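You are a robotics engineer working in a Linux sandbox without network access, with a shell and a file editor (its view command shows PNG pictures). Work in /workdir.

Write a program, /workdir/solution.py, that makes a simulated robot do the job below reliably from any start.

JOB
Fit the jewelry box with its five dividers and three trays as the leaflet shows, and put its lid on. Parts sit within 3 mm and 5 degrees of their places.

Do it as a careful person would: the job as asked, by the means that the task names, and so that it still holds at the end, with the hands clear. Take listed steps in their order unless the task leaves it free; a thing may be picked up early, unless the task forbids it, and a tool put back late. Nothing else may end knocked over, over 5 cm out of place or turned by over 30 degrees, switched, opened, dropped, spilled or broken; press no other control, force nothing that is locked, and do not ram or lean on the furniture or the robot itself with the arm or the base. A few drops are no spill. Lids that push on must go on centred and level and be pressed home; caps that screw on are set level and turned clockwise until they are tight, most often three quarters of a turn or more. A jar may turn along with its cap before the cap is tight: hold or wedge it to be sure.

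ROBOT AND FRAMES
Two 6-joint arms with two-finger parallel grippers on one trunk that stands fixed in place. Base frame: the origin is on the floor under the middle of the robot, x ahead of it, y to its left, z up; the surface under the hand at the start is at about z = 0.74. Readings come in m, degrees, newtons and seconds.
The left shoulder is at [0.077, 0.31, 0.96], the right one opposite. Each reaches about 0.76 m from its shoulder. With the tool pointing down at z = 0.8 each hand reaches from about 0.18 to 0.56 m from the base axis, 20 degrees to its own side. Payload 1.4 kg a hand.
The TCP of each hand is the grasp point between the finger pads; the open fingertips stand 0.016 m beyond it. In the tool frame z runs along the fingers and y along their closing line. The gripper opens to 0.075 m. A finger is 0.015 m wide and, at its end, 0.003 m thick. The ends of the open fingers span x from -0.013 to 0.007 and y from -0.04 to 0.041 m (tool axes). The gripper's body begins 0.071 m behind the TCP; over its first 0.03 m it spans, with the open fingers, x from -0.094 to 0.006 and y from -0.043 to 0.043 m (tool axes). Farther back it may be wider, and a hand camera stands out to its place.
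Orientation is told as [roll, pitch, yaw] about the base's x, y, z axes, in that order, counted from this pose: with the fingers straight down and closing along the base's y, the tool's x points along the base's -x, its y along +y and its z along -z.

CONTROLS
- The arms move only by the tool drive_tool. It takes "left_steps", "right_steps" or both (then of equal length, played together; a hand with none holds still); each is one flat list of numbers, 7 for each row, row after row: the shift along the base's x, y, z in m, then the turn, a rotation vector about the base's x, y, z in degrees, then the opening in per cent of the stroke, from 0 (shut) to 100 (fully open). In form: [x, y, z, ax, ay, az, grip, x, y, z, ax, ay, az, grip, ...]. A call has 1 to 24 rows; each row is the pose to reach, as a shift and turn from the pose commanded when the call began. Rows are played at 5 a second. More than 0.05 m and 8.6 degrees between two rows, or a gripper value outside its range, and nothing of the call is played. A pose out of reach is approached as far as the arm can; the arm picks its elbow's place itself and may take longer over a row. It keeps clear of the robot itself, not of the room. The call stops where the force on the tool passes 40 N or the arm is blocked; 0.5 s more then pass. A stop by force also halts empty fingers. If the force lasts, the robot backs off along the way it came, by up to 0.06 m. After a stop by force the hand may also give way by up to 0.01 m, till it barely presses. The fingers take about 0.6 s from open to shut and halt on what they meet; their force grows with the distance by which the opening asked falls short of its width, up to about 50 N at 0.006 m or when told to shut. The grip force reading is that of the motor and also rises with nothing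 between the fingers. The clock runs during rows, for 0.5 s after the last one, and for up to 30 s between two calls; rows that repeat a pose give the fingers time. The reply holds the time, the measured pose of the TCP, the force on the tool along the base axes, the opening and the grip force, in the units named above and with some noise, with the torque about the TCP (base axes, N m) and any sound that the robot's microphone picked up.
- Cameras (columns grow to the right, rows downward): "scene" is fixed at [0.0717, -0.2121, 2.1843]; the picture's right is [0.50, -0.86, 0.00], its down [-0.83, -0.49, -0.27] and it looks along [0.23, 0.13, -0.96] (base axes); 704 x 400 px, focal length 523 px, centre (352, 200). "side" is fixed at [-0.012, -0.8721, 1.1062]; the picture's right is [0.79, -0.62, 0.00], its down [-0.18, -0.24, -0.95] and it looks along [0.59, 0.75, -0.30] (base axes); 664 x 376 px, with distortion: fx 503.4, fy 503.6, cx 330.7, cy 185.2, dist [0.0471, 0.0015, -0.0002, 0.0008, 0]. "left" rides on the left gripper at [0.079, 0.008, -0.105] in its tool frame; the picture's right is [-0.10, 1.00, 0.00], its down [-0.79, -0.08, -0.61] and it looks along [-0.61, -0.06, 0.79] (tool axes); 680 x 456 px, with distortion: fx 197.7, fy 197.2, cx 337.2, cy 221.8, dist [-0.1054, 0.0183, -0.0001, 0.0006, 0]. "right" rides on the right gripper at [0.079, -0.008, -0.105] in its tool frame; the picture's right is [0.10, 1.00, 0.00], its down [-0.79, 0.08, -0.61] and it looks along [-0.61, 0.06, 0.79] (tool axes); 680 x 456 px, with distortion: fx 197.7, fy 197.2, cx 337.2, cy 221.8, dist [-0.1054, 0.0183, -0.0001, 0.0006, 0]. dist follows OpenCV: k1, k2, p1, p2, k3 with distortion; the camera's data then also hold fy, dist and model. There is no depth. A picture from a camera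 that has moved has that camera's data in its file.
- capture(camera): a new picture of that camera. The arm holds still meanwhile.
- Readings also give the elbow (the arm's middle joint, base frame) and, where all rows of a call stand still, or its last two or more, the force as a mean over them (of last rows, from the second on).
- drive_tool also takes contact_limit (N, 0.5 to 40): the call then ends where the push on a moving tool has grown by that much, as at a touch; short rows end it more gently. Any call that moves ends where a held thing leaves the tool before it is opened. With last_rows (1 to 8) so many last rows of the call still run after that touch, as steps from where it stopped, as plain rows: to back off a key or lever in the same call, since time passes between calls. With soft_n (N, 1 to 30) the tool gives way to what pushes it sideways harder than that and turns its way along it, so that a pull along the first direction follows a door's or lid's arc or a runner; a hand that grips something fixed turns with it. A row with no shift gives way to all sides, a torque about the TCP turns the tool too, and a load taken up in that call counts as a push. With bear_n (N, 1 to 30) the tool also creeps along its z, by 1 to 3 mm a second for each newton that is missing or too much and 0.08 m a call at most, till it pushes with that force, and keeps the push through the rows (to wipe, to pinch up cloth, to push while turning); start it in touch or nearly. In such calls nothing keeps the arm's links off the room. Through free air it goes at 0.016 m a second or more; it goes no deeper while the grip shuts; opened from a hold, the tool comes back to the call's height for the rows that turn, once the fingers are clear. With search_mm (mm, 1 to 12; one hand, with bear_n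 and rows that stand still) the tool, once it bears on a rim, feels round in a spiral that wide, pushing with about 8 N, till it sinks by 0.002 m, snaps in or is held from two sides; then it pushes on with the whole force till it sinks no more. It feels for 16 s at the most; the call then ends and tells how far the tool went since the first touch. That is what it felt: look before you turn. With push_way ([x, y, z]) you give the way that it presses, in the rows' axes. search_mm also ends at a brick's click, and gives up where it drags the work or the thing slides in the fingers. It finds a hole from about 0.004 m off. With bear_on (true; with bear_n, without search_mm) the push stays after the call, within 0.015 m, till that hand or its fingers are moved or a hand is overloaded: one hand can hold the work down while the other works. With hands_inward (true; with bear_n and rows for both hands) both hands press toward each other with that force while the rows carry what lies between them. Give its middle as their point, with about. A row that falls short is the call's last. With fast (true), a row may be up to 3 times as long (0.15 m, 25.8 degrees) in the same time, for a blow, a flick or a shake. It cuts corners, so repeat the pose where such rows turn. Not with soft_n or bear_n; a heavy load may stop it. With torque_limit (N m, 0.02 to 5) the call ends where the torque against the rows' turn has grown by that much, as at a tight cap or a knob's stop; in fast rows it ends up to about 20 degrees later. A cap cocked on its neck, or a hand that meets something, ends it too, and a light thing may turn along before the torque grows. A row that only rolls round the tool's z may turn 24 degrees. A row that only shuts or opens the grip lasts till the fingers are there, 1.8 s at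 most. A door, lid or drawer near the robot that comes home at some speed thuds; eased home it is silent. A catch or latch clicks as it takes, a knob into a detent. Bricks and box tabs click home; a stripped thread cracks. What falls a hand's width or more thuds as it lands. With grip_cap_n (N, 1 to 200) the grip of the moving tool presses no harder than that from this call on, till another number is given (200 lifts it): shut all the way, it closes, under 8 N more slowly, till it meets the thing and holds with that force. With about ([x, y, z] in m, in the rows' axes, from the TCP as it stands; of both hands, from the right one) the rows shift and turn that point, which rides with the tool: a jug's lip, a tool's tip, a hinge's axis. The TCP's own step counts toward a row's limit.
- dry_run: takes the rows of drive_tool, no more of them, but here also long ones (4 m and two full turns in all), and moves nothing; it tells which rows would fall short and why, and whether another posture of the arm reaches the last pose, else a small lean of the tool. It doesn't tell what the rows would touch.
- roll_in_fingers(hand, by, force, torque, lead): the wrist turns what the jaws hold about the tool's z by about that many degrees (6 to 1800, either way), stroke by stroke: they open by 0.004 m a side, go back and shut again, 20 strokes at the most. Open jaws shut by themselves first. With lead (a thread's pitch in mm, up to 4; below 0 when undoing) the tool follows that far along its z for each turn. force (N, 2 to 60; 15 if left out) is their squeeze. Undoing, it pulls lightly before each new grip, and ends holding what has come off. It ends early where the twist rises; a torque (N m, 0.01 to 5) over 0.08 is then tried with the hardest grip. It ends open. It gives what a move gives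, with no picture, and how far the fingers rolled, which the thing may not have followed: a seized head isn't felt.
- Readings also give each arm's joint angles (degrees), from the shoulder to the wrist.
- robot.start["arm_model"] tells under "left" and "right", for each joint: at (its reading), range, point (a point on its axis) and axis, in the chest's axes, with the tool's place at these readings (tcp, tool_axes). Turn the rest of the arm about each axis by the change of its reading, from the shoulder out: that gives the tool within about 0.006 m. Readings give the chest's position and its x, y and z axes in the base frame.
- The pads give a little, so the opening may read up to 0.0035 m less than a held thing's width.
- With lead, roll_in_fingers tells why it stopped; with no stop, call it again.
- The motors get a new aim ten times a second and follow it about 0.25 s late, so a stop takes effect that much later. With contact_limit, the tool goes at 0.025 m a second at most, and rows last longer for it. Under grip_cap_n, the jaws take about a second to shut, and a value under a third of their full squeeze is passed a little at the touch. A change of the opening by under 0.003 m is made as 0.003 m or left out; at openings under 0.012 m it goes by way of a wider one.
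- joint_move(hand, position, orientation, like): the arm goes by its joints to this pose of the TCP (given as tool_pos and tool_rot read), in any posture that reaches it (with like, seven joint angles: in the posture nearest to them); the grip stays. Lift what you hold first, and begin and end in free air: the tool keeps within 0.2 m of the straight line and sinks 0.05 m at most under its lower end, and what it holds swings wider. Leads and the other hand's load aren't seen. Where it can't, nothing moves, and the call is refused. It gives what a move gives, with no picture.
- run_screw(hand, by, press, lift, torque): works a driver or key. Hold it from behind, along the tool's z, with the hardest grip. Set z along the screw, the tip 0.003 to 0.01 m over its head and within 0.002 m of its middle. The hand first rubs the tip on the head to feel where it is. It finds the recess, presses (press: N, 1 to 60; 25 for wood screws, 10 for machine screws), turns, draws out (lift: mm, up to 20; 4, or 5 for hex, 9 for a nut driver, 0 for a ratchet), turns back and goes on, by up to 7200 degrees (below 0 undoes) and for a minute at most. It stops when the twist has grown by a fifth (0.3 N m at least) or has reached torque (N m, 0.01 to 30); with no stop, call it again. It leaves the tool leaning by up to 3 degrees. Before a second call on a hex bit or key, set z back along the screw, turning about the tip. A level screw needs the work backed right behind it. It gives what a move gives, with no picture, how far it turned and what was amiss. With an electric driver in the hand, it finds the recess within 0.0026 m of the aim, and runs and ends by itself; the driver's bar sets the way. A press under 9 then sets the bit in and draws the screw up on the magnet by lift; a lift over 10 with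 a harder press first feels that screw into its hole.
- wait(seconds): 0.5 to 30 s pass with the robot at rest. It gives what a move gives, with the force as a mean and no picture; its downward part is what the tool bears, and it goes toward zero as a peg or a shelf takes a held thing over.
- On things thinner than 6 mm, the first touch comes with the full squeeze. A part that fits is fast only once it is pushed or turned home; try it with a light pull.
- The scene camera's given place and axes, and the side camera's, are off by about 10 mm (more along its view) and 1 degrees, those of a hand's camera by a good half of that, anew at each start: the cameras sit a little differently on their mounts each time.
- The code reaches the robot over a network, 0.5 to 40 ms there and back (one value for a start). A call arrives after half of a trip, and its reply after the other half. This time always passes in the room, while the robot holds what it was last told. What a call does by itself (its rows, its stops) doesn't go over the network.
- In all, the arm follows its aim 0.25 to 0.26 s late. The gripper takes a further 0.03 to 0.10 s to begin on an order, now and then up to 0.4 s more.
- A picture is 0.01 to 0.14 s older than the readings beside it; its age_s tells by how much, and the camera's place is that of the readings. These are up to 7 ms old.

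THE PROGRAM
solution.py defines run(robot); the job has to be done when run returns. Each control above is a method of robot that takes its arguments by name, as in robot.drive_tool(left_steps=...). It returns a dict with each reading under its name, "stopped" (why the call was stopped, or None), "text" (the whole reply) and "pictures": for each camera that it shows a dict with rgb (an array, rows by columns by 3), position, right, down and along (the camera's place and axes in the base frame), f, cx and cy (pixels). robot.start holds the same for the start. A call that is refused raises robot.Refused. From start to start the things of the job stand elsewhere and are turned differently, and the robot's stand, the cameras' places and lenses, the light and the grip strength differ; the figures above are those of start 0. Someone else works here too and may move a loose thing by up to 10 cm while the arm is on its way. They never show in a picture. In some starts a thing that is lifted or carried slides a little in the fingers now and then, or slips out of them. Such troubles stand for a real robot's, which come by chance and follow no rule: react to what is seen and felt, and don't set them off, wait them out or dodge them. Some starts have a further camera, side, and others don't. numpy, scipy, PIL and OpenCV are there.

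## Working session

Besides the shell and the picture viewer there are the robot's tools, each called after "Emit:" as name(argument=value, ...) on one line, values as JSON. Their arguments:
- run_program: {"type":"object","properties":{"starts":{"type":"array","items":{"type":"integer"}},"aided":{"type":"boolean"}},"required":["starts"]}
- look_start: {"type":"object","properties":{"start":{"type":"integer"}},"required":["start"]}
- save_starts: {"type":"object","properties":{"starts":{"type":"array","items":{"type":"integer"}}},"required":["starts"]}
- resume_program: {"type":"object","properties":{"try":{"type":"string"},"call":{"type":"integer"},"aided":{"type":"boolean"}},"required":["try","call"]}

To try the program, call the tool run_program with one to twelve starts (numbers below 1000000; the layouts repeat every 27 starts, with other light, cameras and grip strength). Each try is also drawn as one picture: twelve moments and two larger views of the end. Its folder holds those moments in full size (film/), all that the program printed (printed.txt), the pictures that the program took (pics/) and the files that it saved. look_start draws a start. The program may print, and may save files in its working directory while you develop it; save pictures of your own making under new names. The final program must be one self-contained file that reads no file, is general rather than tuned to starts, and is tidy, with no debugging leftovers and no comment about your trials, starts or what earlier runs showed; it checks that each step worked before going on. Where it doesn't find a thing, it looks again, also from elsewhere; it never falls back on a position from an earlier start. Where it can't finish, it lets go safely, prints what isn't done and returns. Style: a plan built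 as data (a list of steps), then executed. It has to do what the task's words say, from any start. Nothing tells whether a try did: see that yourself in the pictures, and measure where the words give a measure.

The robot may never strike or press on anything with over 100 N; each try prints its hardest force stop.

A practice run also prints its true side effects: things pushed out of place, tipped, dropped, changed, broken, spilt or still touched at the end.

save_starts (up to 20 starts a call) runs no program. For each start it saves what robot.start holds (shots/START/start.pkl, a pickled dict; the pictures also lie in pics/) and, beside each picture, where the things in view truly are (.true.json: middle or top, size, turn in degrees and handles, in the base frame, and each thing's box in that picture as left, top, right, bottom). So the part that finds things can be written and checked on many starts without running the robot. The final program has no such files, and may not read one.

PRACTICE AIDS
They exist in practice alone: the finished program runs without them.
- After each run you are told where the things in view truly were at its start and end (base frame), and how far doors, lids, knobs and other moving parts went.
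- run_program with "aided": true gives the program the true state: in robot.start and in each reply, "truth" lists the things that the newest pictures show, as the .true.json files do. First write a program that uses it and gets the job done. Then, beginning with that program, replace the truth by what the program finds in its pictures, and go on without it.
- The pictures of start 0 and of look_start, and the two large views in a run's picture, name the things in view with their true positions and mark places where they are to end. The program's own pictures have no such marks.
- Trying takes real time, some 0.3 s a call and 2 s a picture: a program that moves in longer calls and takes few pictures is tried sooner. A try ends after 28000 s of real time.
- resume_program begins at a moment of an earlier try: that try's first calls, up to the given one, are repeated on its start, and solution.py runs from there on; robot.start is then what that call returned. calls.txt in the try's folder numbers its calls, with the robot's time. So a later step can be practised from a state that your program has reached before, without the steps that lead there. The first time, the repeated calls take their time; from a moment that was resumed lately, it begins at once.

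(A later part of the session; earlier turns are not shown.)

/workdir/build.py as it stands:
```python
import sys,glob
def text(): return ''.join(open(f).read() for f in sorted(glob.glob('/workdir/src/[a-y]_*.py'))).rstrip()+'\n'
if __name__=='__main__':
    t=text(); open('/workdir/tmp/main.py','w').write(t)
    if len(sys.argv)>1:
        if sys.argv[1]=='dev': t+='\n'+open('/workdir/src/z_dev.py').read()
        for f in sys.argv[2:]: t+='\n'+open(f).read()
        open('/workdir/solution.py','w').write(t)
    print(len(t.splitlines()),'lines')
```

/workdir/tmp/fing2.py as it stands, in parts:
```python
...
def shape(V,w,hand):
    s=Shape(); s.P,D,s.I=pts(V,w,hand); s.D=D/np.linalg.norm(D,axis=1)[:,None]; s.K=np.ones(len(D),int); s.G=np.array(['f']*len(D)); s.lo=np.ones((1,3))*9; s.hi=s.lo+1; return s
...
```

```bash
cd /workdir && cat src/z_dev.py tmp/x_drop.py tmp/dev.py tmp/t_v.py tmp/track.py
```

```text
# ======== dev hooks
import pickle, time, sys, os, traceback
np.set_printoptions(precision=1, suppress=True, linewidth=200)
U6 = spread(1, 1, 1, 1, 1, 1)
class Tap:
    def __init__(s, r):
        s.r, s.start, s.Refused, s.n, s.truth, s.log, s.t = r, r.start, r.Refused, 0, {}, [], 0
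    def __getattr__(s, name):
        if name.startswith('__'): raise AttributeError(name)
        def call(**k):
            s.n += 1; r = getattr(s.r, name)(**k); s.t = r.get('time_s', s.t); s.last = r
            tr = r.get('truth') or []
            s.truth = tr['things'] if isinstance(tr, dict) else tr
            s.log.append((name, k, {a: b for a, b in r.items() if a != 'pictures'}))
            if r.get('stopped') or 'sound' in r.get('text', '').lower() or 'hear' in r.get('text', '').lower(): say('!!', r['stopped'], [l for l in r['text'].splitlines() if 'sound' in l.lower() or 'hear' in l.lower()])
            return r
        return call
TAP = None; T0 = time.time()
OUT = []
def say(*a):
    OUT.append(' '.join(['#%d' % TAP.n] + [str(x) for x in a]))
    if TAP.__class__.__name__ != 'Tap': __builtins__['print'](OUT[-1]) if isinstance(__builtins__, dict) else __builtins__.print(OUT[-1])
    else: open('say.txt', 'a').write(OUT[-1] + '\n')
_print = print
def print(*a, **k):
    if TAP.__class__.__name__ == 'Tap': say('PRINT', *a); _print('#%d' % TAP.n, *a, **k)
    else: _print(*a, **k)
def wrap(cls, name, before=None, after=None):
    f = getattr(cls, name)
    def g(s, *a, **k):
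        if before: before(s, *a, **k)
        r = f(s, *a, **k)
        if after: after(s, r, *a, **k)
        return r
    setattr(cls, name, g)
    for i, st in enumerate(PLAN):
        if st[1] is f: PLAN[i] = (st[0], g, st[2])
FITS = []
_fe = fit_edges
def fit_edges(view, edges, expected, doubt, around=None):
    f = _fe(view, edges, expected, doubt, around); FITS.append((edges, f, expected)); return f
class Dump(pickle.Pickler):
    def persistent_id(s, o):
        if isinstance(o, type) and o.__name__ in ('Worker', 'Arm', 'Frame', 'Belief', 'Thing', 'Grasp', 'View', 'Tap'): return 'class', o.__name__
        if isinstance(o, Kind): return 'kind', o.name
        if isinstance(o, Shape): return 'shape', next(k for k in KINDS if KINDS[k].shape is o)
        if isinstance(o, Tap): return 'tap', ''
class Load(pickle.Unpickler):
    def persistent_load(s, p): return {'class': lambda n: globals()[n], 'kind': KINDS.get, 'shape': lambda n: KINDS[n].shape, 'tap': lambda n: TAP}[p[0]](p[1])
def snapshot(s, tag):
    views = [a.view for a in s.arms]
    for a in s.arms: a.view = None
    os.makedirs('snap', exist_ok=True)
    with open('snap/%s_%04d.pkl' % (tag, TAP.n), 'wb') as f: Dump(f).dump(s)
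    for a, v in zip(s.arms, views): a.view = v
_pic = Cell.picture
def picture(s, camera):
    p = _pic(s, camera); snapshot(s, 'snap'); return p
Cell.picture = picture
_search = Cell.search
def search(s, arm, thing):
    k = len(FITS); f = _search(s, arm, thing)
    SEARCH.append('-' if f is None else '%.2f/%d/s%.0f' % (f.agreement, len([e for e, g, _ in FITS if g is f][0].points), f.surprise)); return f
Cell.search = search
_match = Cell.match
def match(s, arm, thing):
    SEARCH.clear(); r = _match(s, arm, thing)
    NOTE.append(arm.hand[0].upper() + ':' + thing.kind.name + ('X' if r is False else ' ') + '>'.join(SEARCH))
    return r
Cell.match = match
NOTE = []; SEARCH = []; GOAL = [None]
def rel(s, thing):
    return between(GOAL[0], inv(s.box.T) @ thing.T) / U6
TRUE = {'long': 'long', 'short': 'short', 'red': 'red', 'green': 'green', 'blue': 'blue', 'lid': 'jewelry box lid'}
def err(s, thing):
    b = [x for x in TAP.truth if x['name'] == 'jewelry box']; c = [x for x in TAP.truth if x['name'].startswith(TRUE[thing.kind.name])]
    if not b or not c: return ''
    mid = apply(thing.T, thing.shape.bounds.mean(0)) - apply(s.box.T, s.box.shape.bounds.mean(0))
    d = min((np.subtract(x['centre'], b[0]['centre']) for x in c), key=lambda d: np.linalg.norm(d - mid))
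    y = b[0]['yaw'] + 180 * round((yaw_of(s.box.T) - b[0]['yaw']) / 180)
    return 'ERR %s' % ((mid @ s.box.T[:3, :3] - d @ turn('z', y)[:3, :3]) / MM)
def noted(name):
    f = getattr(Worker, name)
    def g(s, *a):
        NOTE.clear(); FITS.clear()
        try: return f(s, *a)
        finally: say(name, ' '.join(NOTE), *(['rel', rel(s, a[0]), err(s, a[0])] if name == 'watch' else []))
    setattr(Worker, name, g)
noted('look'); noted('watch')
def a_exam(s, r, t): say('examined', t.kind.name, t.located, t.T[:3, 3] / MM, 'tilt %.0f' % (np.arccos(min(1, t.T[2, 2])) / DEG), NOTE[-1:], err(s, t), [(x['centre'], x['tilt']) for x in TAP.truth if x['name'].startswith(TRUE[t.kind.name])])
wrap(Cell, 'examine', lambda s, t: snapshot(s, 'exam'), a_exam)
def b_seat(s, arm, place, *a): GOAL[0] = place; snapshot(s, 'seat')
wrap(Worker, 'recover', lambda s: GOAL.__setitem__(0, None))
wrap(Worker, 'seat', b_seat, lambda s, r, *a: GOAL.__setitem__(0, None))
def b_put(s, *a): GOAL[0] = None; say('==== put_in', a, 't=%.0f real=%.0f' % (TAP.t, time.time() - T0)); snapshot(s, 'step')
def true_rel(s, *_):
    if not TAP.truth: return
    b = [x for x in TAP.truth if x['name'] == 'jewelry box']
    if b:
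        B = flat(*b[0]['centre'][:2], TABLE, b[0]['yaw'])
        say('truth', [(x['name'][:5], *(apply(inv(B), np.array(x['centre'])) / MM).round(1).tolist(), x['tilt']) for x in TAP.truth if x is not b[0] and np.hypot(*np.subtract(x['centre'], b[0]['centre'])[:2]) < .08])
wrap(Worker, 'put_in', b_put, true_rel)
wrap(Worker, 'approach', lambda s, t, g: say('approach', t.kind.name, g.arm.hand, 'pitch %.0f roll %d w %.1f cost %.1f' % (np.arccos(-g.tool[2, 2]) / DEG, g.roll, g.width / MM, g.cost), t.T[:3, 3] / MM, '%.0f' % yaw_of(t.T)))
wrap(Worker, 'grip', None, lambda s, g, t, c: say('gripped w %.1f' % (g.arm.width / MM), 'miss', as_step(inv(g.taking(t.T)) @ g.arm.tool.T) / U6, 'err', between(g.arm.read, g.arm.tool.T) / U6))
wrap(Worker, 'set_aside', lambda s, t, *a, **k: say('set_aside', t.kind.name))
wrap(Worker, 'check_hold', None, lambda s, r, a: say('hold', as_step(inv(FINGERTIPS) @ a.held.local @ a.grasp.tool @ FINGERTIPS) / U6, 'w %.1f' % (a.width / MM)))
wrap(Worker, 'slide_box', lambda s, B: say('slide', s.box.T[:2, 3] / MM, '%.0f' % yaw_of(s.box.T), '->', B[:2, 3] / MM, '%.0f' % yaw_of(B)), lambda s, r, B: say('box at', s.box.T[:3, 3] / MM, '%.0f' % yaw_of(s.box.T)))
wrap(Cell, 'survey', None, lambda s, r: say('survey', ' '.join('%s(%.0f,%.0f,%.0f)' % (t.kind.name, *t.T[:2, 3] / MM, yaw_of(t.T)) if t.located else t.kind.name + '?' for t in s.things if t.parent is None)))
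TRACE = []
def a_play(a, r, aims, **k):
    if GOAL[0] is not None and a.held: d = rel(WORKER[0], a.held); TRACE.append('%.1f,%.1f,%.1f|%.1f f%.1f' % (d[0], d[1], d[2], d[5], a.push(-UP)))
wrap(Arm, 'play', None, a_play)
def a_lower(a, r, *x, **k):
    if GOAL[0] is not None and a.held and (VERBOSE or not r or k.get('patience')): say('   lower', r, len(TRACE), ' ; '.join(TRACE[-(7 if k.get('patience') else 2):]), 'F', np.array(TAP.last.get(a.hand + '_force', 0)))
    TRACE.clear()
wrap(Arm, 'lower', None, a_lower)
wrap(Arm, 'wiggle', lambda *a: say('   wiggle'))
WORKER = [None]; VERBOSE = False
wrap(Worker, '__init__', None, lambda s, r, *a: WORKER.__setitem__(0, s))
_run = run
def run(robot):
    global TAP
    TAP = Tap(robot)
    try: _run(TAP)
    except Exception as e: say(traceback.format_exc()); print('CRASH', repr(e)[:150])
    finally: pickle.dump(TAP.log, open('log.pkl', 'wb')); print('end t=%.0f real=%.0f' % (TAP.t, time.time() - T0))
DROP = os.environ.get('DROP', 'lid').split(',')
_seat = Worker.seat; DROPPED = set(); RNG = np.random.default_rng()
def seat(s, arm, place, drift):
    t = arm.held
    if t.kind.name in DROP and t.kind.name not in DROPPED:
        DROPPED.add(t.kind.name)
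        goal = s.box.T @ shift(z=hover_height(t.kind)) @ place @ inv(t.local)
        back = RNG.uniform(0, 0.17 if t.kind.name == 'lid' else 0.09)
        s.travel(arm, pose(back * unit((arm.tool.T - goal)[:3, 3] * [1, 1, 0])) @ goal @ turn('z', RNG.uniform(-100, 100) * back))
        say('DROP', t.kind.name, 'back %.0f' % (back / MM))
        arm.set_opening(min(arm.width + 0.012, STROKE)); arm.draw(0.05 * UP, 0.02); arm.set_opening(0)
        raise Trouble('dropped on purpose')
    return _seat(s, arm, place, drift)
Worker.seat = seat
import sys,pickle,glob,json,os
src=open('/workdir/tmp/main.py').read()+'\n'+open('/workdir/src/z_dev.py').read()
exec(compile(src,'devsol','exec'),globals())
sys.path.insert(0,'/workdir/tmp')
from mont import mont
class _T: n=0; t=0; truth=[]
TAP=_T()
def snap(run,n,tag='snap'):
    s=Load(open(glob.glob(f'/workdir/runs/{run}/snap/{tag}_{n:04d}.pkl')[0],'rb')).load(); WORKER[0]=s; return s
def pic(run,n):
    k=sorted(int(x[-8:-4]) for x in glob.glob(f'/workdir/runs/{run}/snap/snap_*')).index(n); f=sorted((x for x in glob.glob(f'/workdir/runs/{run}/pics/*.png') if '/000_' not in x),key=lambda x:int(os.path.basename(x).split('_')[0]))[k]; d=json.load(open(f[:-3]+'json')); d['rgb']=cv2.imread(f)[...,::-1].copy(); d['name']=f.split('_')[-1][:-4]; return d
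def log(run): return pickle.load(open(glob.glob(f'/workdir/runs/{run}/log.pkl')[0],'rb'))
def overlay(p,view,fits,scale=2):
    im=cv2.resize(p['rgb'][...,::-1],None,fx=scale,fy=scale,interpolation=cv2.INTER_CUBIC)
    for e,f,ex in fits:
        px,n,_=e.project(view,f.M); o,w=edge_offsets(view,e,px,n,1.5)
        for q,a,b in zip(px,o,w): cv2.circle(im,tuple(np.round(((q+.5)*scale-.5)*8).astype(int).tolist()),7,(0,255,0) if b>0 and abs(a)<.8 else (0,0,255),-1,cv2.LINE_AA,3)
    return im
exec(open('tmp/dev.py').read())
# usage: t_v.py kinds run:n[:x0,y0,x1,y1] ...
names=sys.argv[1].split(','); ims=[]; S=float(os.environ.get('S',2))
for a in sys.argv[2:]:
    run,n,*crop=a.split(':'); n=int(n)
    s=snap(run,n); p=pic(run,n); arm=[a for a in s.arms if a.hand==p['name']][0]
    arm.view=s.hand_view(arm,p); fits=[]
    for name in names:
        for t in s.of_kind(name):
            if t.located:
                FITS.clear(); s.match(arm,t); fits+=FITS[-1:]
    im=overlay(p,arm.view,[] if os.environ.get('RAW') else fits,S)
    if crop: x0,y0,x1,y1=[int(int(v)*S) for v in crop[0].split(',')]; im=im[y0:y1,x0:x1]
    ims.append(im)
W=max(i.shape[1] for i in ims)
cv2.imwrite('tmp/a.png',np.vstack([np.pad(i,((0,4),(0,W-i.shape[1]),(0,0))) for i in ims]))
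exec(open('tmp/dev.py').read())
import sys
def track(run,name,lo=0,hi=9999):
    L=log(run); last=None
    for i,(n,k,r) in enumerate(L):
        tr=r.get('truth') or []
        tr=tr['things'] if isinstance(tr,dict) else tr
        for x in tr:
            if x['name'].startswith(name) and lo<=i+1<=hi:
                v=(np.round(np.array(x['centre'])*1000).tolist(),x['yaw'],x['tilt'])
                if v!=last: print(i+1,n,r.get('time_s'),v); last=v
if __name__=='__main__': track(sys.argv[1],sys.argv[2],*map(int,sys.argv[3:]))
```

```bash
cd /workdir && cat runs/020_start15/say.txt | cut -c1-260; ls runs/020_start15 runs/020_start15/pics | head -60
```

```text
#3 survey box(560,90,-71) board(570,415,97) board(572,-230,81) long(595,415,97) long(642,423,97) short(547,410,97) short(452,398,97) short(500,403,97) red(425,-367,96) green(502,-92,75) blue(495,-272,68) lid(682,-245,176)
#5 look L:box 0.81/479/s0
#9 look R:box 0.93/536/s1
#9 slide [560.2  87.5] -71 -> [360.  45.] -90
#9 approach box left pitch 10 roll 0 w 11.0 cost 0.0 [560.2  87.5 740. ] -71
#14 look L:box 0.58/441/s1>0.58/440/s0
#16 look L:boxX0.57/441/s1>0.59/441/s0
#16 PRINT slide the box within reach of both arms: the box is not where it was
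#20 survey box(560,88,-71) board(570,413,97) board(573,-232,81) long(595,413,97) long(642,418,97) short(547,408,97) short(452,395,97) short(500,400,97) red(425,-370,96) green(503,-95,75) blue(495,-275,68) lid(683,-247,176)
#20 slide [560.   87.6] -71 -> [360.  45.] -90
#20 approach box left pitch 10 roll 0 w 11.0 cost 0.0 [560.   87.6 740. ] -71
#23 look L:box 0.58/443/s0>0.58/443/s0
#25 look L:boxX0.55/439/s1>0.56/439/s0
#25 PRINT slide the box within reach of both arms: the box is not where it was
#29 survey box(560,88,-71) board(570,413,97) board(574,-232,81) long(595,412,97) long(642,418,97) short(547,408,97) short(452,395,97) short(500,400,97) red(425,-370,96) green(503,-95,75) blue(495,-275,68) lid(683,-248,176)
#29 slide [560.   87.5] -71 -> [360.  45.] -90
#29 approach box left pitch 10 roll 0 w 11.0 cost 0.0 [560.   87.5 740. ] -71
#32 look L:boxX0.58/439/s0>0.58/438/s0
#32 PRINT slide the box within reach of both arms: the box is not where it was
#35 survey box(560,87,-71) board(570,412,97) board(574,-232,81) long(595,412,97) long(642,418,97) short(547,407,97) short(452,395,97) short(500,400,97) red(425,-370,96) green(503,-95,75) blue(495,-275,68) lid(683,-248,176)
#35 slide [560.   87.5] -71 -> [360.  45.] -90
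#35 approach box left pitch 10 roll 0 w 11.0 cost 0.0 [560.   87.5 740. ] -71
#38 look L:box 0.58/439/s0>0.58/439/s0
#40 look L:boxX0.57/437/s1>0.58/437/s0
#40 PRINT slide the box within reach of both arms: the box is not where it was
#44 survey box(560,87,-71) board(570,412,97) board(575,-233,81) long(595,412,97) long(642,418,97) short(547,407,97) short(452,395,97) short(500,400,97) red(425,-370,96) green(503,-95,75) blue(495,-275,68) lid(683,-248,176)
#44 slide [560.   87.5] -71 -> [360.  45.] -90
#44 approach box left pitch 10 roll 0 w 11.0 cost 0.0 [560.   87.5 740. ] -71
#47 look L:boxX0.57/437/s0>0.57/437/s0
#47 PRINT slide the box within reach of both arms: the box is not where it was
#50 survey box(560,87,-71) board(570,412,97) board(575,-233,81) long(595,412,97) long(642,417,97) short(547,407,97) short(452,395,97) short(500,400,97) red(425,-370,96) green(503,-95,75) blue(495,-275,68) lid(683,-248,176)
#50 slide [560.   87.5] -71 -> [360.  45.] -90
#50 approach box left pitch 10 roll 0 w 11.0 cost 0.0 [560.   87.5 740. ] -71
#53 look L:box 0.58/438/s0>0.59/437/s0
#55 look L:boxX0.56/439/s0>0.56/439/s0
#55 PRINT slide the box within reach of both arms: the box is not where it was
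#58 PRINT not done: slide the box within reach of both arms; fit the far long divider; fit the near long divider; fit the right short divider; fit the middle short divider; fit the left short divider; put the red tray on the left; put the green tray in the mid
#58 PRINT end t=190 real=194
runs/020_start15:
calls.txt
film
film.png
log.pkl
pics
printed.txt
say.txt
snap
solution.py

runs/020_start15/pics:
000_left.json
000_left.png
000_right.json
000_right.png
000_scene.json
000_scene.png
000_side.json
000_side.png
004_scene.json
004_scene.png
007_left.json
007_left.png
013_right.json
013_right.png
020_left.json
020_left.png
022_left.json
022_left.png
028_scene.json
028_scene.png
032_left.json
032_left.png
034_left.json
034_left.png
040_scene.json
040_scene.png
044_left.json
044_left.png
048_scene.json
048_scene.png
052_left.json
052_left.png
054_left.json
054_left.png
059_scene.json
059_scene.png
063_left.json
063_left.png
067_scene.json
067_scene.png
071_left.json
071_left.png
073_left.json
073_left.png
```

```bash
cd /workdir && python build.py >/dev/null && S=1.6 python tmp/t_v.py box 020_start15:14 020_start15:9
```

```text
(no output)
```

View /workdir/tmp/a.png

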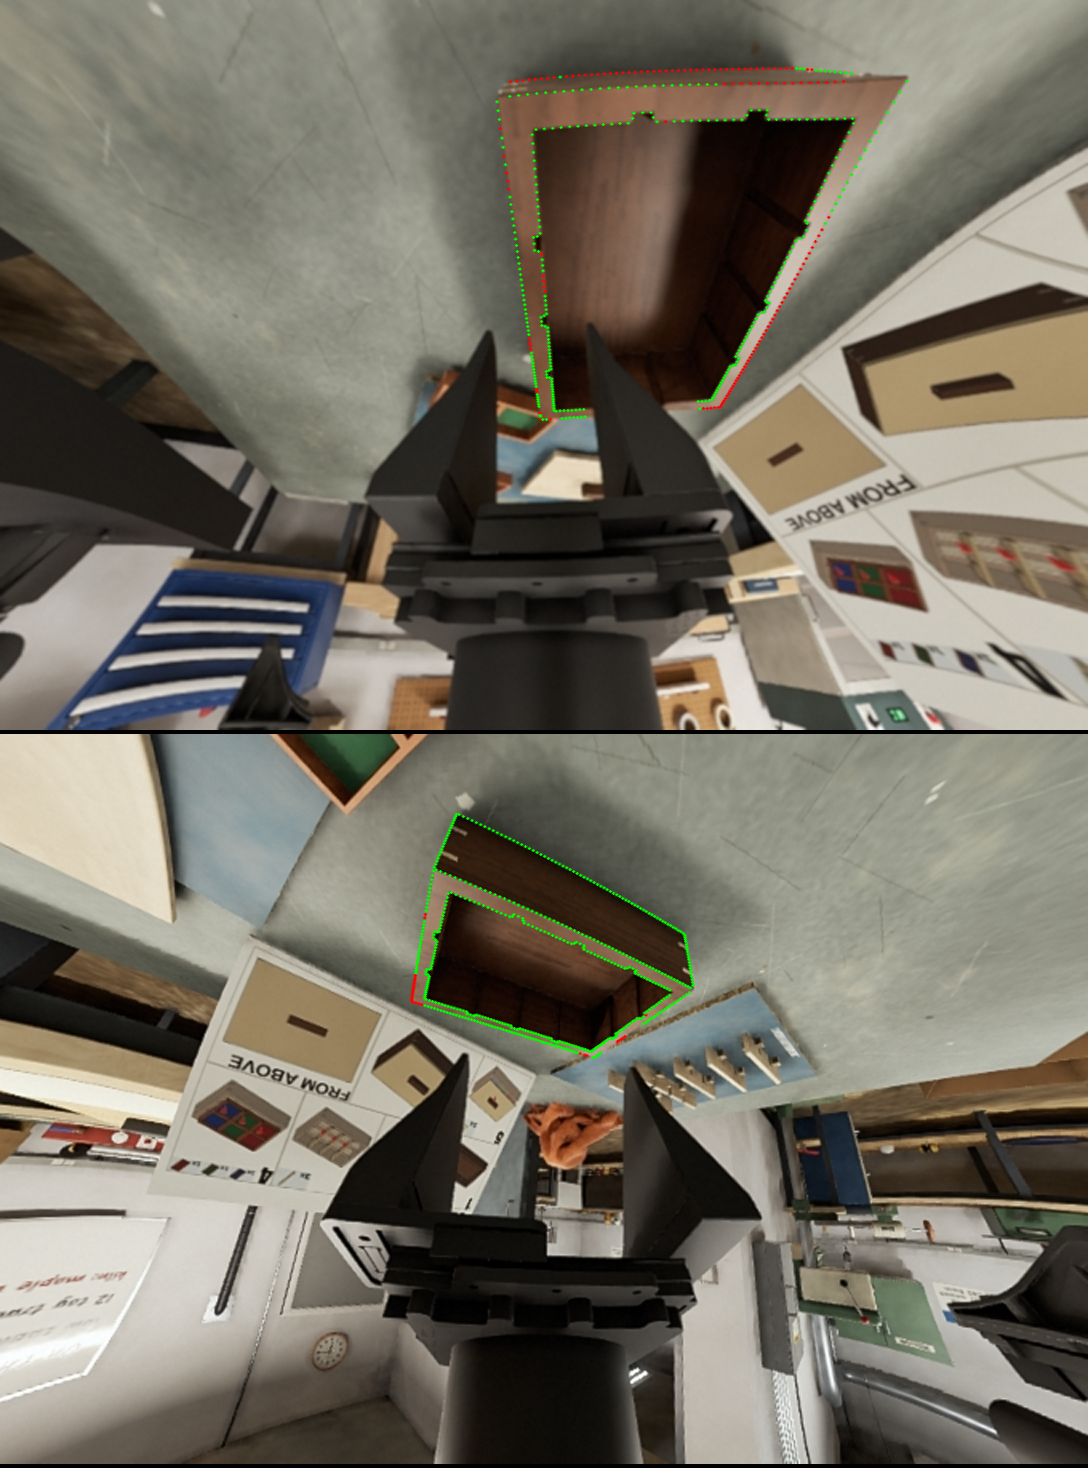

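```bash
cd /workdir && grep -n "" runs/020_start4/say.txt | awk -F'#' '{split($2,a," "); if (a[1]>=520) print "#"$2}' | cut -c1-330
```

```text
#528 look L:green 0.98/421/s0
#529 gripped w 4.9 miss [-3.6 -0.1  0.9  0.1 -0.3  0.1] err [ 1.2  7.2  0.7 -1.  -1.   0.2]
#532 look L:green 0.89/400/s0
#532 hold [ 3.   0.  -0.7 -0.1  0.4 -0.7] w 4.9
#534 look R:box 0.67/374/s3>0.67/364/s3
#537 watch L:green 0.80/399/s0 R:box 0.69/383/s0>0.69/383/s0 L:box 0.69/231/s2>0.70/231/s1 R:green 0.92/96/s0 rel [ 2.4 -5.6 46.  -0.9  1.7  1.1] ERR [-0.3 -0.8 -0. ]
#546 watch L:green 0.85/362/s0 R:box 0.72/357/s0>0.73/357/s0 L:box 0.76/220/s2 R:green 0.90/59/s1 rel [ 5.   1.6 36.8  0.3 -0.2 -0.2] ERR [-0.2 -0.1 -0.2]
#552 watch L:green 0.72/378/s0>0.79/376/s0 R:box 0.77/352/s0 L:box 0.79/219/s1 R:green 0.86/95/s0 rel [ 3.7 -0.  30.5  0.1 -0.1 -0.2] ERR [ 0.4 -0.5  0.5]
#560    lower True 8 2.2,0.5,28.3|0.0 f0.9 ; 2.6,0.4,26.9|-0.1 f1.0 ; 1.9,0.3,24.4|-0.0 f0.3 ; 2.6,0.4,23.2|-0.1 f0.1 ; 2.7,0.6,22.2|-0.1 f-0.2 ; 3.2,-0.2,21.0|-0.1 f-0.4 ; 2.8,-0.3,18.9|0.5 f1.1 F [-0.3  0.5  1.1]
#562 watch L:green 0.73/402/s0>0.77/403/s0 R:box 0.79/350/s0 L:box 0.86/263/s0 R:green 0.96/122/s2 rel [ 4.2 -0.  19.1 -0.2 -0.1  0.4] ERR [-0.  -0.6  0.1]
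#564    lower True 2 2.3,-0.2,17.0|0.4 f-0.2 ; 2.2,-0.9,14.3|0.4 f0.3 F [ 1.4 -0.3  0.3]
#573    lower False 7 -0.2,0.1,-0.3|-0.1 f1.6 ; -0.2,0.2,-0.8|-0.0 f5.0 F [-0.1 -0.1  5. ]
#575 watch L:green 0.88/319/s1 R:box 0.83/379/s0 L:box 0.88/320/s1 R:green 0.84/126/s1 rel [ 2.7 -0.1  0.1 -0.2 -0.4 -0.3] ERR [ 0.4 -0.4  0.1]
#580 watch L:green 0.94/427/s1 R:box 0.75/415/s1>0.74/415/s0 L:box 0.89/343/s1 R:green 0.84/186/s1 rel [ 2.9 -0.4  0.  -0.3 -0.3 -0.4] ERR [ 0.6 -0.7  0. ]
#580 PRINT put the green tray in the middle: the green does not sit in its place
#583 survey box(363,51,-98) board(520,301,86) board(515,-275,91) blue(433,-276,90) lid(603,-237,83)
#583 ==== put_in ('green', -0.3, 0, 0, (3, 2)) t=586 real=695
#583 approach green left pitch 10 roll 0 w 6.0 cost 0.0 [362.6  48.5 776.8] 82
#585 look L:green 0.96/401/s0 L:box 0.79/381/s1
#587 look L:green 0.93/396/s2 L:box 0.81/368/s2
#597 look L:green 0.87/353/s1 L:box 0.86/300/s2
#598 gripped w 4.9 miss [ 1.4  0.6  0.1 -0.3 -0.1  0. ] err [ 0.5  7.3 -1.6 -0.2 -0.6  0.3]
#601 look L:green 0.89/398/s1
#601 hold [ 0.7 -0.  -0.2  0.2 -0.2 -0.8] w 4.9
#603 look R:box 0.89/403/s1
#606 watch L:green 0.86/399/s0 R:box 0.87/412/s0 L:box 0.72/223/s2>0.73/224/s1 R:green 0.96/113/s1 rel [ 4.9 -0.9 48.5  0.1 -0.1  0.2] ERR [ 0.5 -0.5  0.5]
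#615 watch L:green 0.85/361/s0 R:box 0.89/391/s0 L:box 0.75/234/s1 R:green 0.91/130/s1 rel [ 4.7 -0.6 36.5  0.2 -0.1 -0.2] ERR [ 0.3 -0.2  0.5]
#622 watch L:green 0.72/403/s0>0.76/403/s0 R:box 0.89/386/s0 L:box 0.74/231/s0>0.74/231/s0 R:green 0.70/159/s1>0.89/157/s0 rel [ 5.4  1.2 30.7  0.7  0.7  0.1] ERR [ 1.3 -0.4  0.7]
#628    lower True 6 3.1,0.5,28.1|0.2 f0.5 ; 2.8,0.8,27.3|0.2 f0.7 ; 3.2,0.6,25.9|0.1 f-0.1 ; 4.0,0.9,22.6|-0.0 f-0.2 ; 2.8,0.2,21.9|-0.0 f0.9 ; 3.2,0.3,21.0|-0.1 f0.7 F [-0.5  0.   0.7]
#630 watch L:green 0.74/403/s2>0.76/400/s0 R:box 0.91/376/s0 L:box 0.79/274/s0 R:green 0.94/128/s1 rel [ 3.9  0.3 21.3 -0.3 -0.7 -0.1] ERR [-0.5 -0.2  0.3]
#634    lower True 4 2.1,-1.2,17.6|-0.1 f-0.5 ; 3.0,-1.5,17.4|-0.2 f0.3 ; 2.5,-1.1,16.7|-0.1 f-0.8 ; 3.1,-0.2,15.1|-0.2 f0.4 F [-2.1  1.9  0.4]
#643    lower False 7 -0.4,-0.2,-0.5|0.1 f4.0 ; -0.3,-0.3,-0.8|0.1 f9.6 F [ 0.8 -1.9  9.6]
#645 watch L:green 0.87/318/s0 R:box 0.93/400/s0 L:box 0.96/276/s1 R:green 0.77/125/s1 rel [ 1.   0.7  0.2  0.1 -0.2  0.1] ERR [-0.2 -0.4  0.2]
#650 watch L:green 0.94/390/s1 R:box 0.90/427/s0 L:box 0.98/294/s1 R:green 0.83/206/s1 rel [ 1.1  0.8  0.2 -0.2 -0.4 -0.1] ERR [-0.1 -0.4  0.2]
#650 truth [('long ', -0.9, 21.1, 22.0, 0), ('long ', -0.3, -19.2, 22.0, 0), ('short', 44.3, 1.2, 22.0, 0), ('short', -0.1, 1.0, 22.0, 0), ('short', -45.5, 0.7, 22.0, 0), ('red-l', -59.7, 0.7, 45.0, 0), ('green', 0.9, 1.1, 45.0, 0)]
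#650 ==== put_in ('blue', 59.4, 0, 0, (-1.5, 0.3)) t=657 real=782
#650 approach blue right pitch 10 roll 0 w 6.0 cost 0.0 [ 432.7 -275.9  749.2] 90
#652 look R:blue 0.98/503/s5
#654 look R:blue 0.96/468/s1
#664 look R:blue 0.89/420/s1
#665 gripped w 4.9 miss [ 0.5  1.3  2.8  0.3  0.1 -0.1] err [ 3.3 11.9  1.   0.8 -4.2  4.8]
#668 look R:blue 0.89/399/s0
#668 hold [-1.1  0.1 -3.3 -0.  -0.3  0.4] w 4.9
#670 look L:box 0.97/408/s1
#673 watch R:blue 0.89/397/s0 L:box 0.96/318/s0 R:box 0.90/227/s3 L:blue 0.95/161/s1 rel [-2.6 -1.  49.2 -1.6  0.6  1. ] ERR [ 0.3 -0.6  0.2]
#682 watch R:blue 0.91/366/s0 L:box 0.97/289/s0 R:box 0.93/214/s1 L:blue 0.95/146/s0 rel [ 0.2  0.1 34.7 -0.  -0.  -0.6] ERR [ 0.2 -1.1  0.7]
#688 watch R:blue 0.91/394/s0 L:box 0.96/287/s0 R:box 0.93/220/s0 L:blue 0.90/152/s0 rel [-1.3 -0.1 29.1 -0.  -0.   0.1] ERR [-0.4 -0.2  0.1]
#694    lower True 6 -1.4,-1.2,27.5|0.1 f0.3 ; -1.8,-0.7,27.2|0.1 f0.6 ; -2.0,-0.2,24.8|0.1 f0.1 ; -2.7,0.6,23.4|0.1 f1.0 ; -1.3,-0.0,21.2|0.0 f0.4 ; -1.7,-0.1,20.9|0.0 f0.0 F [-0.8 -0.9  0.2]
#696 watch R:blue 0.87/330/s0 L:box 0.95/280/s0 R:box 0.95/267/s1 L:blue 0.96/95/s1 rel [-0.9 -0.7 20.6 -0.2 -0.3  0.1] ERR [-0.1 -0.8  0.6]
#700    lower True 4 -1.7,-0.1,19.1|0.1 f0.1 ; -1.3,-0.3,17.7|-0.0 f0.7 ; -0.3,0.3,15.8|-0.1 f1.3 ; 0.1,0.8,14.1|-0.0 f0.6 F [-0.2  0.   0.8]
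#709    lower False 6 -0.4,0.1,-0.2|0.0 f3.3 ; -0.4,0.0,-0.3|0.0 f6.5 F [0.6 0.4 6.7]
#711 watch R:blue 0.85/180/s0 L:box 0.96/339/s0 R:box 0.91/314/s0 L:blue 0.98/126/s0 rel [ 0.2  0.4  0.1 -0.   0.1  0.1] ERR [ 0.2 -0.9  0.1]
#716 watch L:box 0.96/391/s0 R:blue 0.95/271/s1 R:box 0.98/325/s1 L:blue 0.98/202/s0 rel [ 0.3  0.4  0.2  0.2 -0.3  0.3] ERR [ 0.2 -0.9  0.2]
#716 truth [('long ', -0.9, 21.1, 22.0, 0), ('long ', -0.3, -19.2, 22.0, 0), ('short', 44.3, 1.2, 22.0, 0), ('short', -0.1, 1.0, 22.0, 0), ('short', -45.5, 0.7, 22.0, 0), ('red-l', -59.7, 0.7, 45.0, 0), ('green', 0.9, 1.1, 45.0, 0), ('blue-', 59.4, 1.3, 45.0, 0)]
#716 ==== put_in ('lid', 0, 0, 0) t=714 real=859
#716 approach lid right pitch 25 roll 4 w 14.0 cost 1.1 [ 601.7 -237.8  745.8] 82
#718 look R:lid 0.88/283/s7
#720 look R:lid 0.91/231/s3
#730 look R:lid 0.84/240/s0
#731 gripped w 14.2 miss [ 0.1 -0.1 -2.7 -0.2  0.1 -0.3] err [ 1.5  7.2 -0.5  0.7 -3.3  4.8]
#734 look R:lid 0.94/241/s2
#734 hold [-1.5  0.2 -0.3 -0.5  0.1  0.4] w 13.6
#735 DROP lid back 35
#738 PRINT put the lid on: dropped on purpose
#748 look L:boxX0.45/315/s1>0.45/315/s0
#748 examined lid True [382.8  26.5 805.2] tilt 1 ['L:lid 0.98/174/s0'] ERR [-4.9 -0.3  2.4] [([0.38, 0.018, 0.819], 0)]
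#748 survey box(365,49,-98) board(520,300,86) board(513,-275,90) lid(383,27,86)
#748 ==== put_in ('lid', 0, 0, 0) t=768 real=1010
#748 approach lid left pitch 15 roll 0 w 14.0 cost 0.0 [382.8  26.5 805.2] 86
#750 look L:lid 0.94/180/s4 L:box 0.94/142/s2
#752 look L:lid 0.94/162/s5 L:box 0.95/147/s1
#762 look L:lid 0.93/156/s1 L:box 0.99/84/s0
#763 gripped w 13.6 miss [ 0.7  0.9 -0.3  0.1 -0.3 -0.4] err [ 2.5  8.7 -1.7 -0.3 -0.5  0.5]
#766 look L:lid 0.89/147/s1
#766 hold [ 0.7 -0.3  0.3 -0.3  0.5 -0.3] w 13.6
#768 look R:box 0.94/265/s1
#771 watch L:lid 0.90/154/s0 R:box 0.88/308/s3 R:lid 0.97/236/s1 L:box 0.77/80/s5 rel [-2.4 -4.4 26.8 -0.8  1.8  0.5] ERR [-2.4 -0.2 -0.2]
#780 watch L:lid 0.90/153/s0 R:box 0.85/280/s0 R:lid 0.87/209/s3 L:box 0.86/102/s5 rel [-0.7  1.2 14.2  0.2 -0.2 -0.1] ERR [-3.7  0.7 -0.8]
#786 watch L:lid 0.88/155/s0 R:box 0.83/238/s0 R:lid 0.96/207/s0 L:box 0.73/119/s12>0.80/102/s3 rel [-0.1  1.8  7.9  0.2  0.1 -0. ] ERR [-4.1  1.2 -1.1]
#795    lower False 9 -0.7,0.8,3.0|0.0 f1.2 ; 0.4,0.7,2.2|-0.1 f4.8 ; 0.3,0.8,2.1|0.0 f3.0 ; 0.3,0.9,2.1|0.0 f0.8 ; 0.0,0.5,1.6|-0.0 f5.0 ; 0.2,0.6,1.8|0.0 f3.8 ; 0.8,0.4,2.0|-0.1 f2.6 F [0.3 1.9 0.5]
#797 watch L:lid 0.89/153/s0 R:box 0.99/150/s0 R:lid 0.97/161/s1 L:box 0.56/123/s7>0.66/122/s1 rel [ 0.3 -2.3  2.6  0.2 -0.4 -0.1] ERR [-5.9 -2.1 -0.4]
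#807 watch L:lid 0.90/154/s0 R:box 0.75/293/s12>0.76/293/s0 R:lid 0.86/220/s3 L:box 0.63/122/s17>0.54/121/s3 rel [-0.4  4.7 12.1  0.4  0.7 -0.1] ERR [-9.1  3.3 -2.9]
#811 watch L:lid 0.88/153/s1 R:box 0.82/254/s1 R:lid 0.94/204/s2 L:box 0.59/75/s1>0.61/75/s0 rel [ 0.2  2.2  8.2  0.3  0.5 -0.2] ERR [-6.8  3.2 -2.8]
#820    lower True 9 -2.1,1.4,3.2|-0.1 f3.8 ; -0.3,2.4,2.7|-0.2 f0.0 ; -0.7,2.6,2.4|-0.2 f0.8 ; -0.2,2.3,1.9|-0.2 f1.1 ; 0.4,1.8,0.9|-0.3 f0.4 ; 0.7,1.7,0.1|-0.2 f2.9 ; 0.9,1.5,-0.3|-0.2 f3.6 F [ 1.6 -0.3  1.4]
#822 watch L:lid 0.88/152/s1 R:box 0.99/151/s0 R:lid 0.96/204/s2 L:boxX0.53/121/s4>0.58/119/s3 rel [ 2.4  2.6  0.6  0.5 -0.3 -0.2] ERR [-5.8  2.3 -2.4]
#823    lower False 1 0.3,2.5,-0.1|-0.0 f6.6 F [ 1.4 -0.3  4.4]
#825 watch L:lid 0.92/153/s1 R:box 0.98/158/s0 R:lid 0.96/208/s0 L:boxX0.57/121/s5>0.59/120/s3 rel [ 2.5  2.7  0.6  0.4 -0.3 -0. ] ERR [-5.7  2.5 -2.4]
#830 watch R:lid 0.95/275/s0 R:box 0.98/156/s0 L:lid 0.94/190/s1 L:box 0.63/69/s5>0.61/59/s6 rel [ 1.5  2.7  0.2  0.2 -0.2 -0. ] ERR [-6.6  2.5 -2.8]
#830 truth [('long ', 0.0, 21.2, 22.0, 0), ('long ', -0.2, -20.2, 22.0, 0), ('short', 44.3, 1.2, 22.0, 0), ('short', 0.0, -0.0, 22.0, 0), ('short', -45.5, 0.7, 22.0, 0), ('red-l', -59.7, 0.7, 45.0, 0), ('green', 0.9, 1.1, 45.0, 0), ('blue-', 59.4, 1.3, 45.0, 0), ('jewel', 8.1, 0.1, 77.0, 2)]
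#832 PRINT done
#832 PRINT end t=882 real=1136
```

```bash
cd /workdir && S=1.5 python tmp/t_v.py lid,box 020_start4:785 020_start4:786 020_start4:829 020_start4:830 && python - <<'E'
import cv2,numpy as np
a=cv2.imread('/workdir/tmp/a.png'); h=a.shape[0]//4
cv2.imwrite('/workdir/tmp/a.png',np.hstack([a[:2*h],a[2*h:4*h]]))
E
```

```text
(no output)
```

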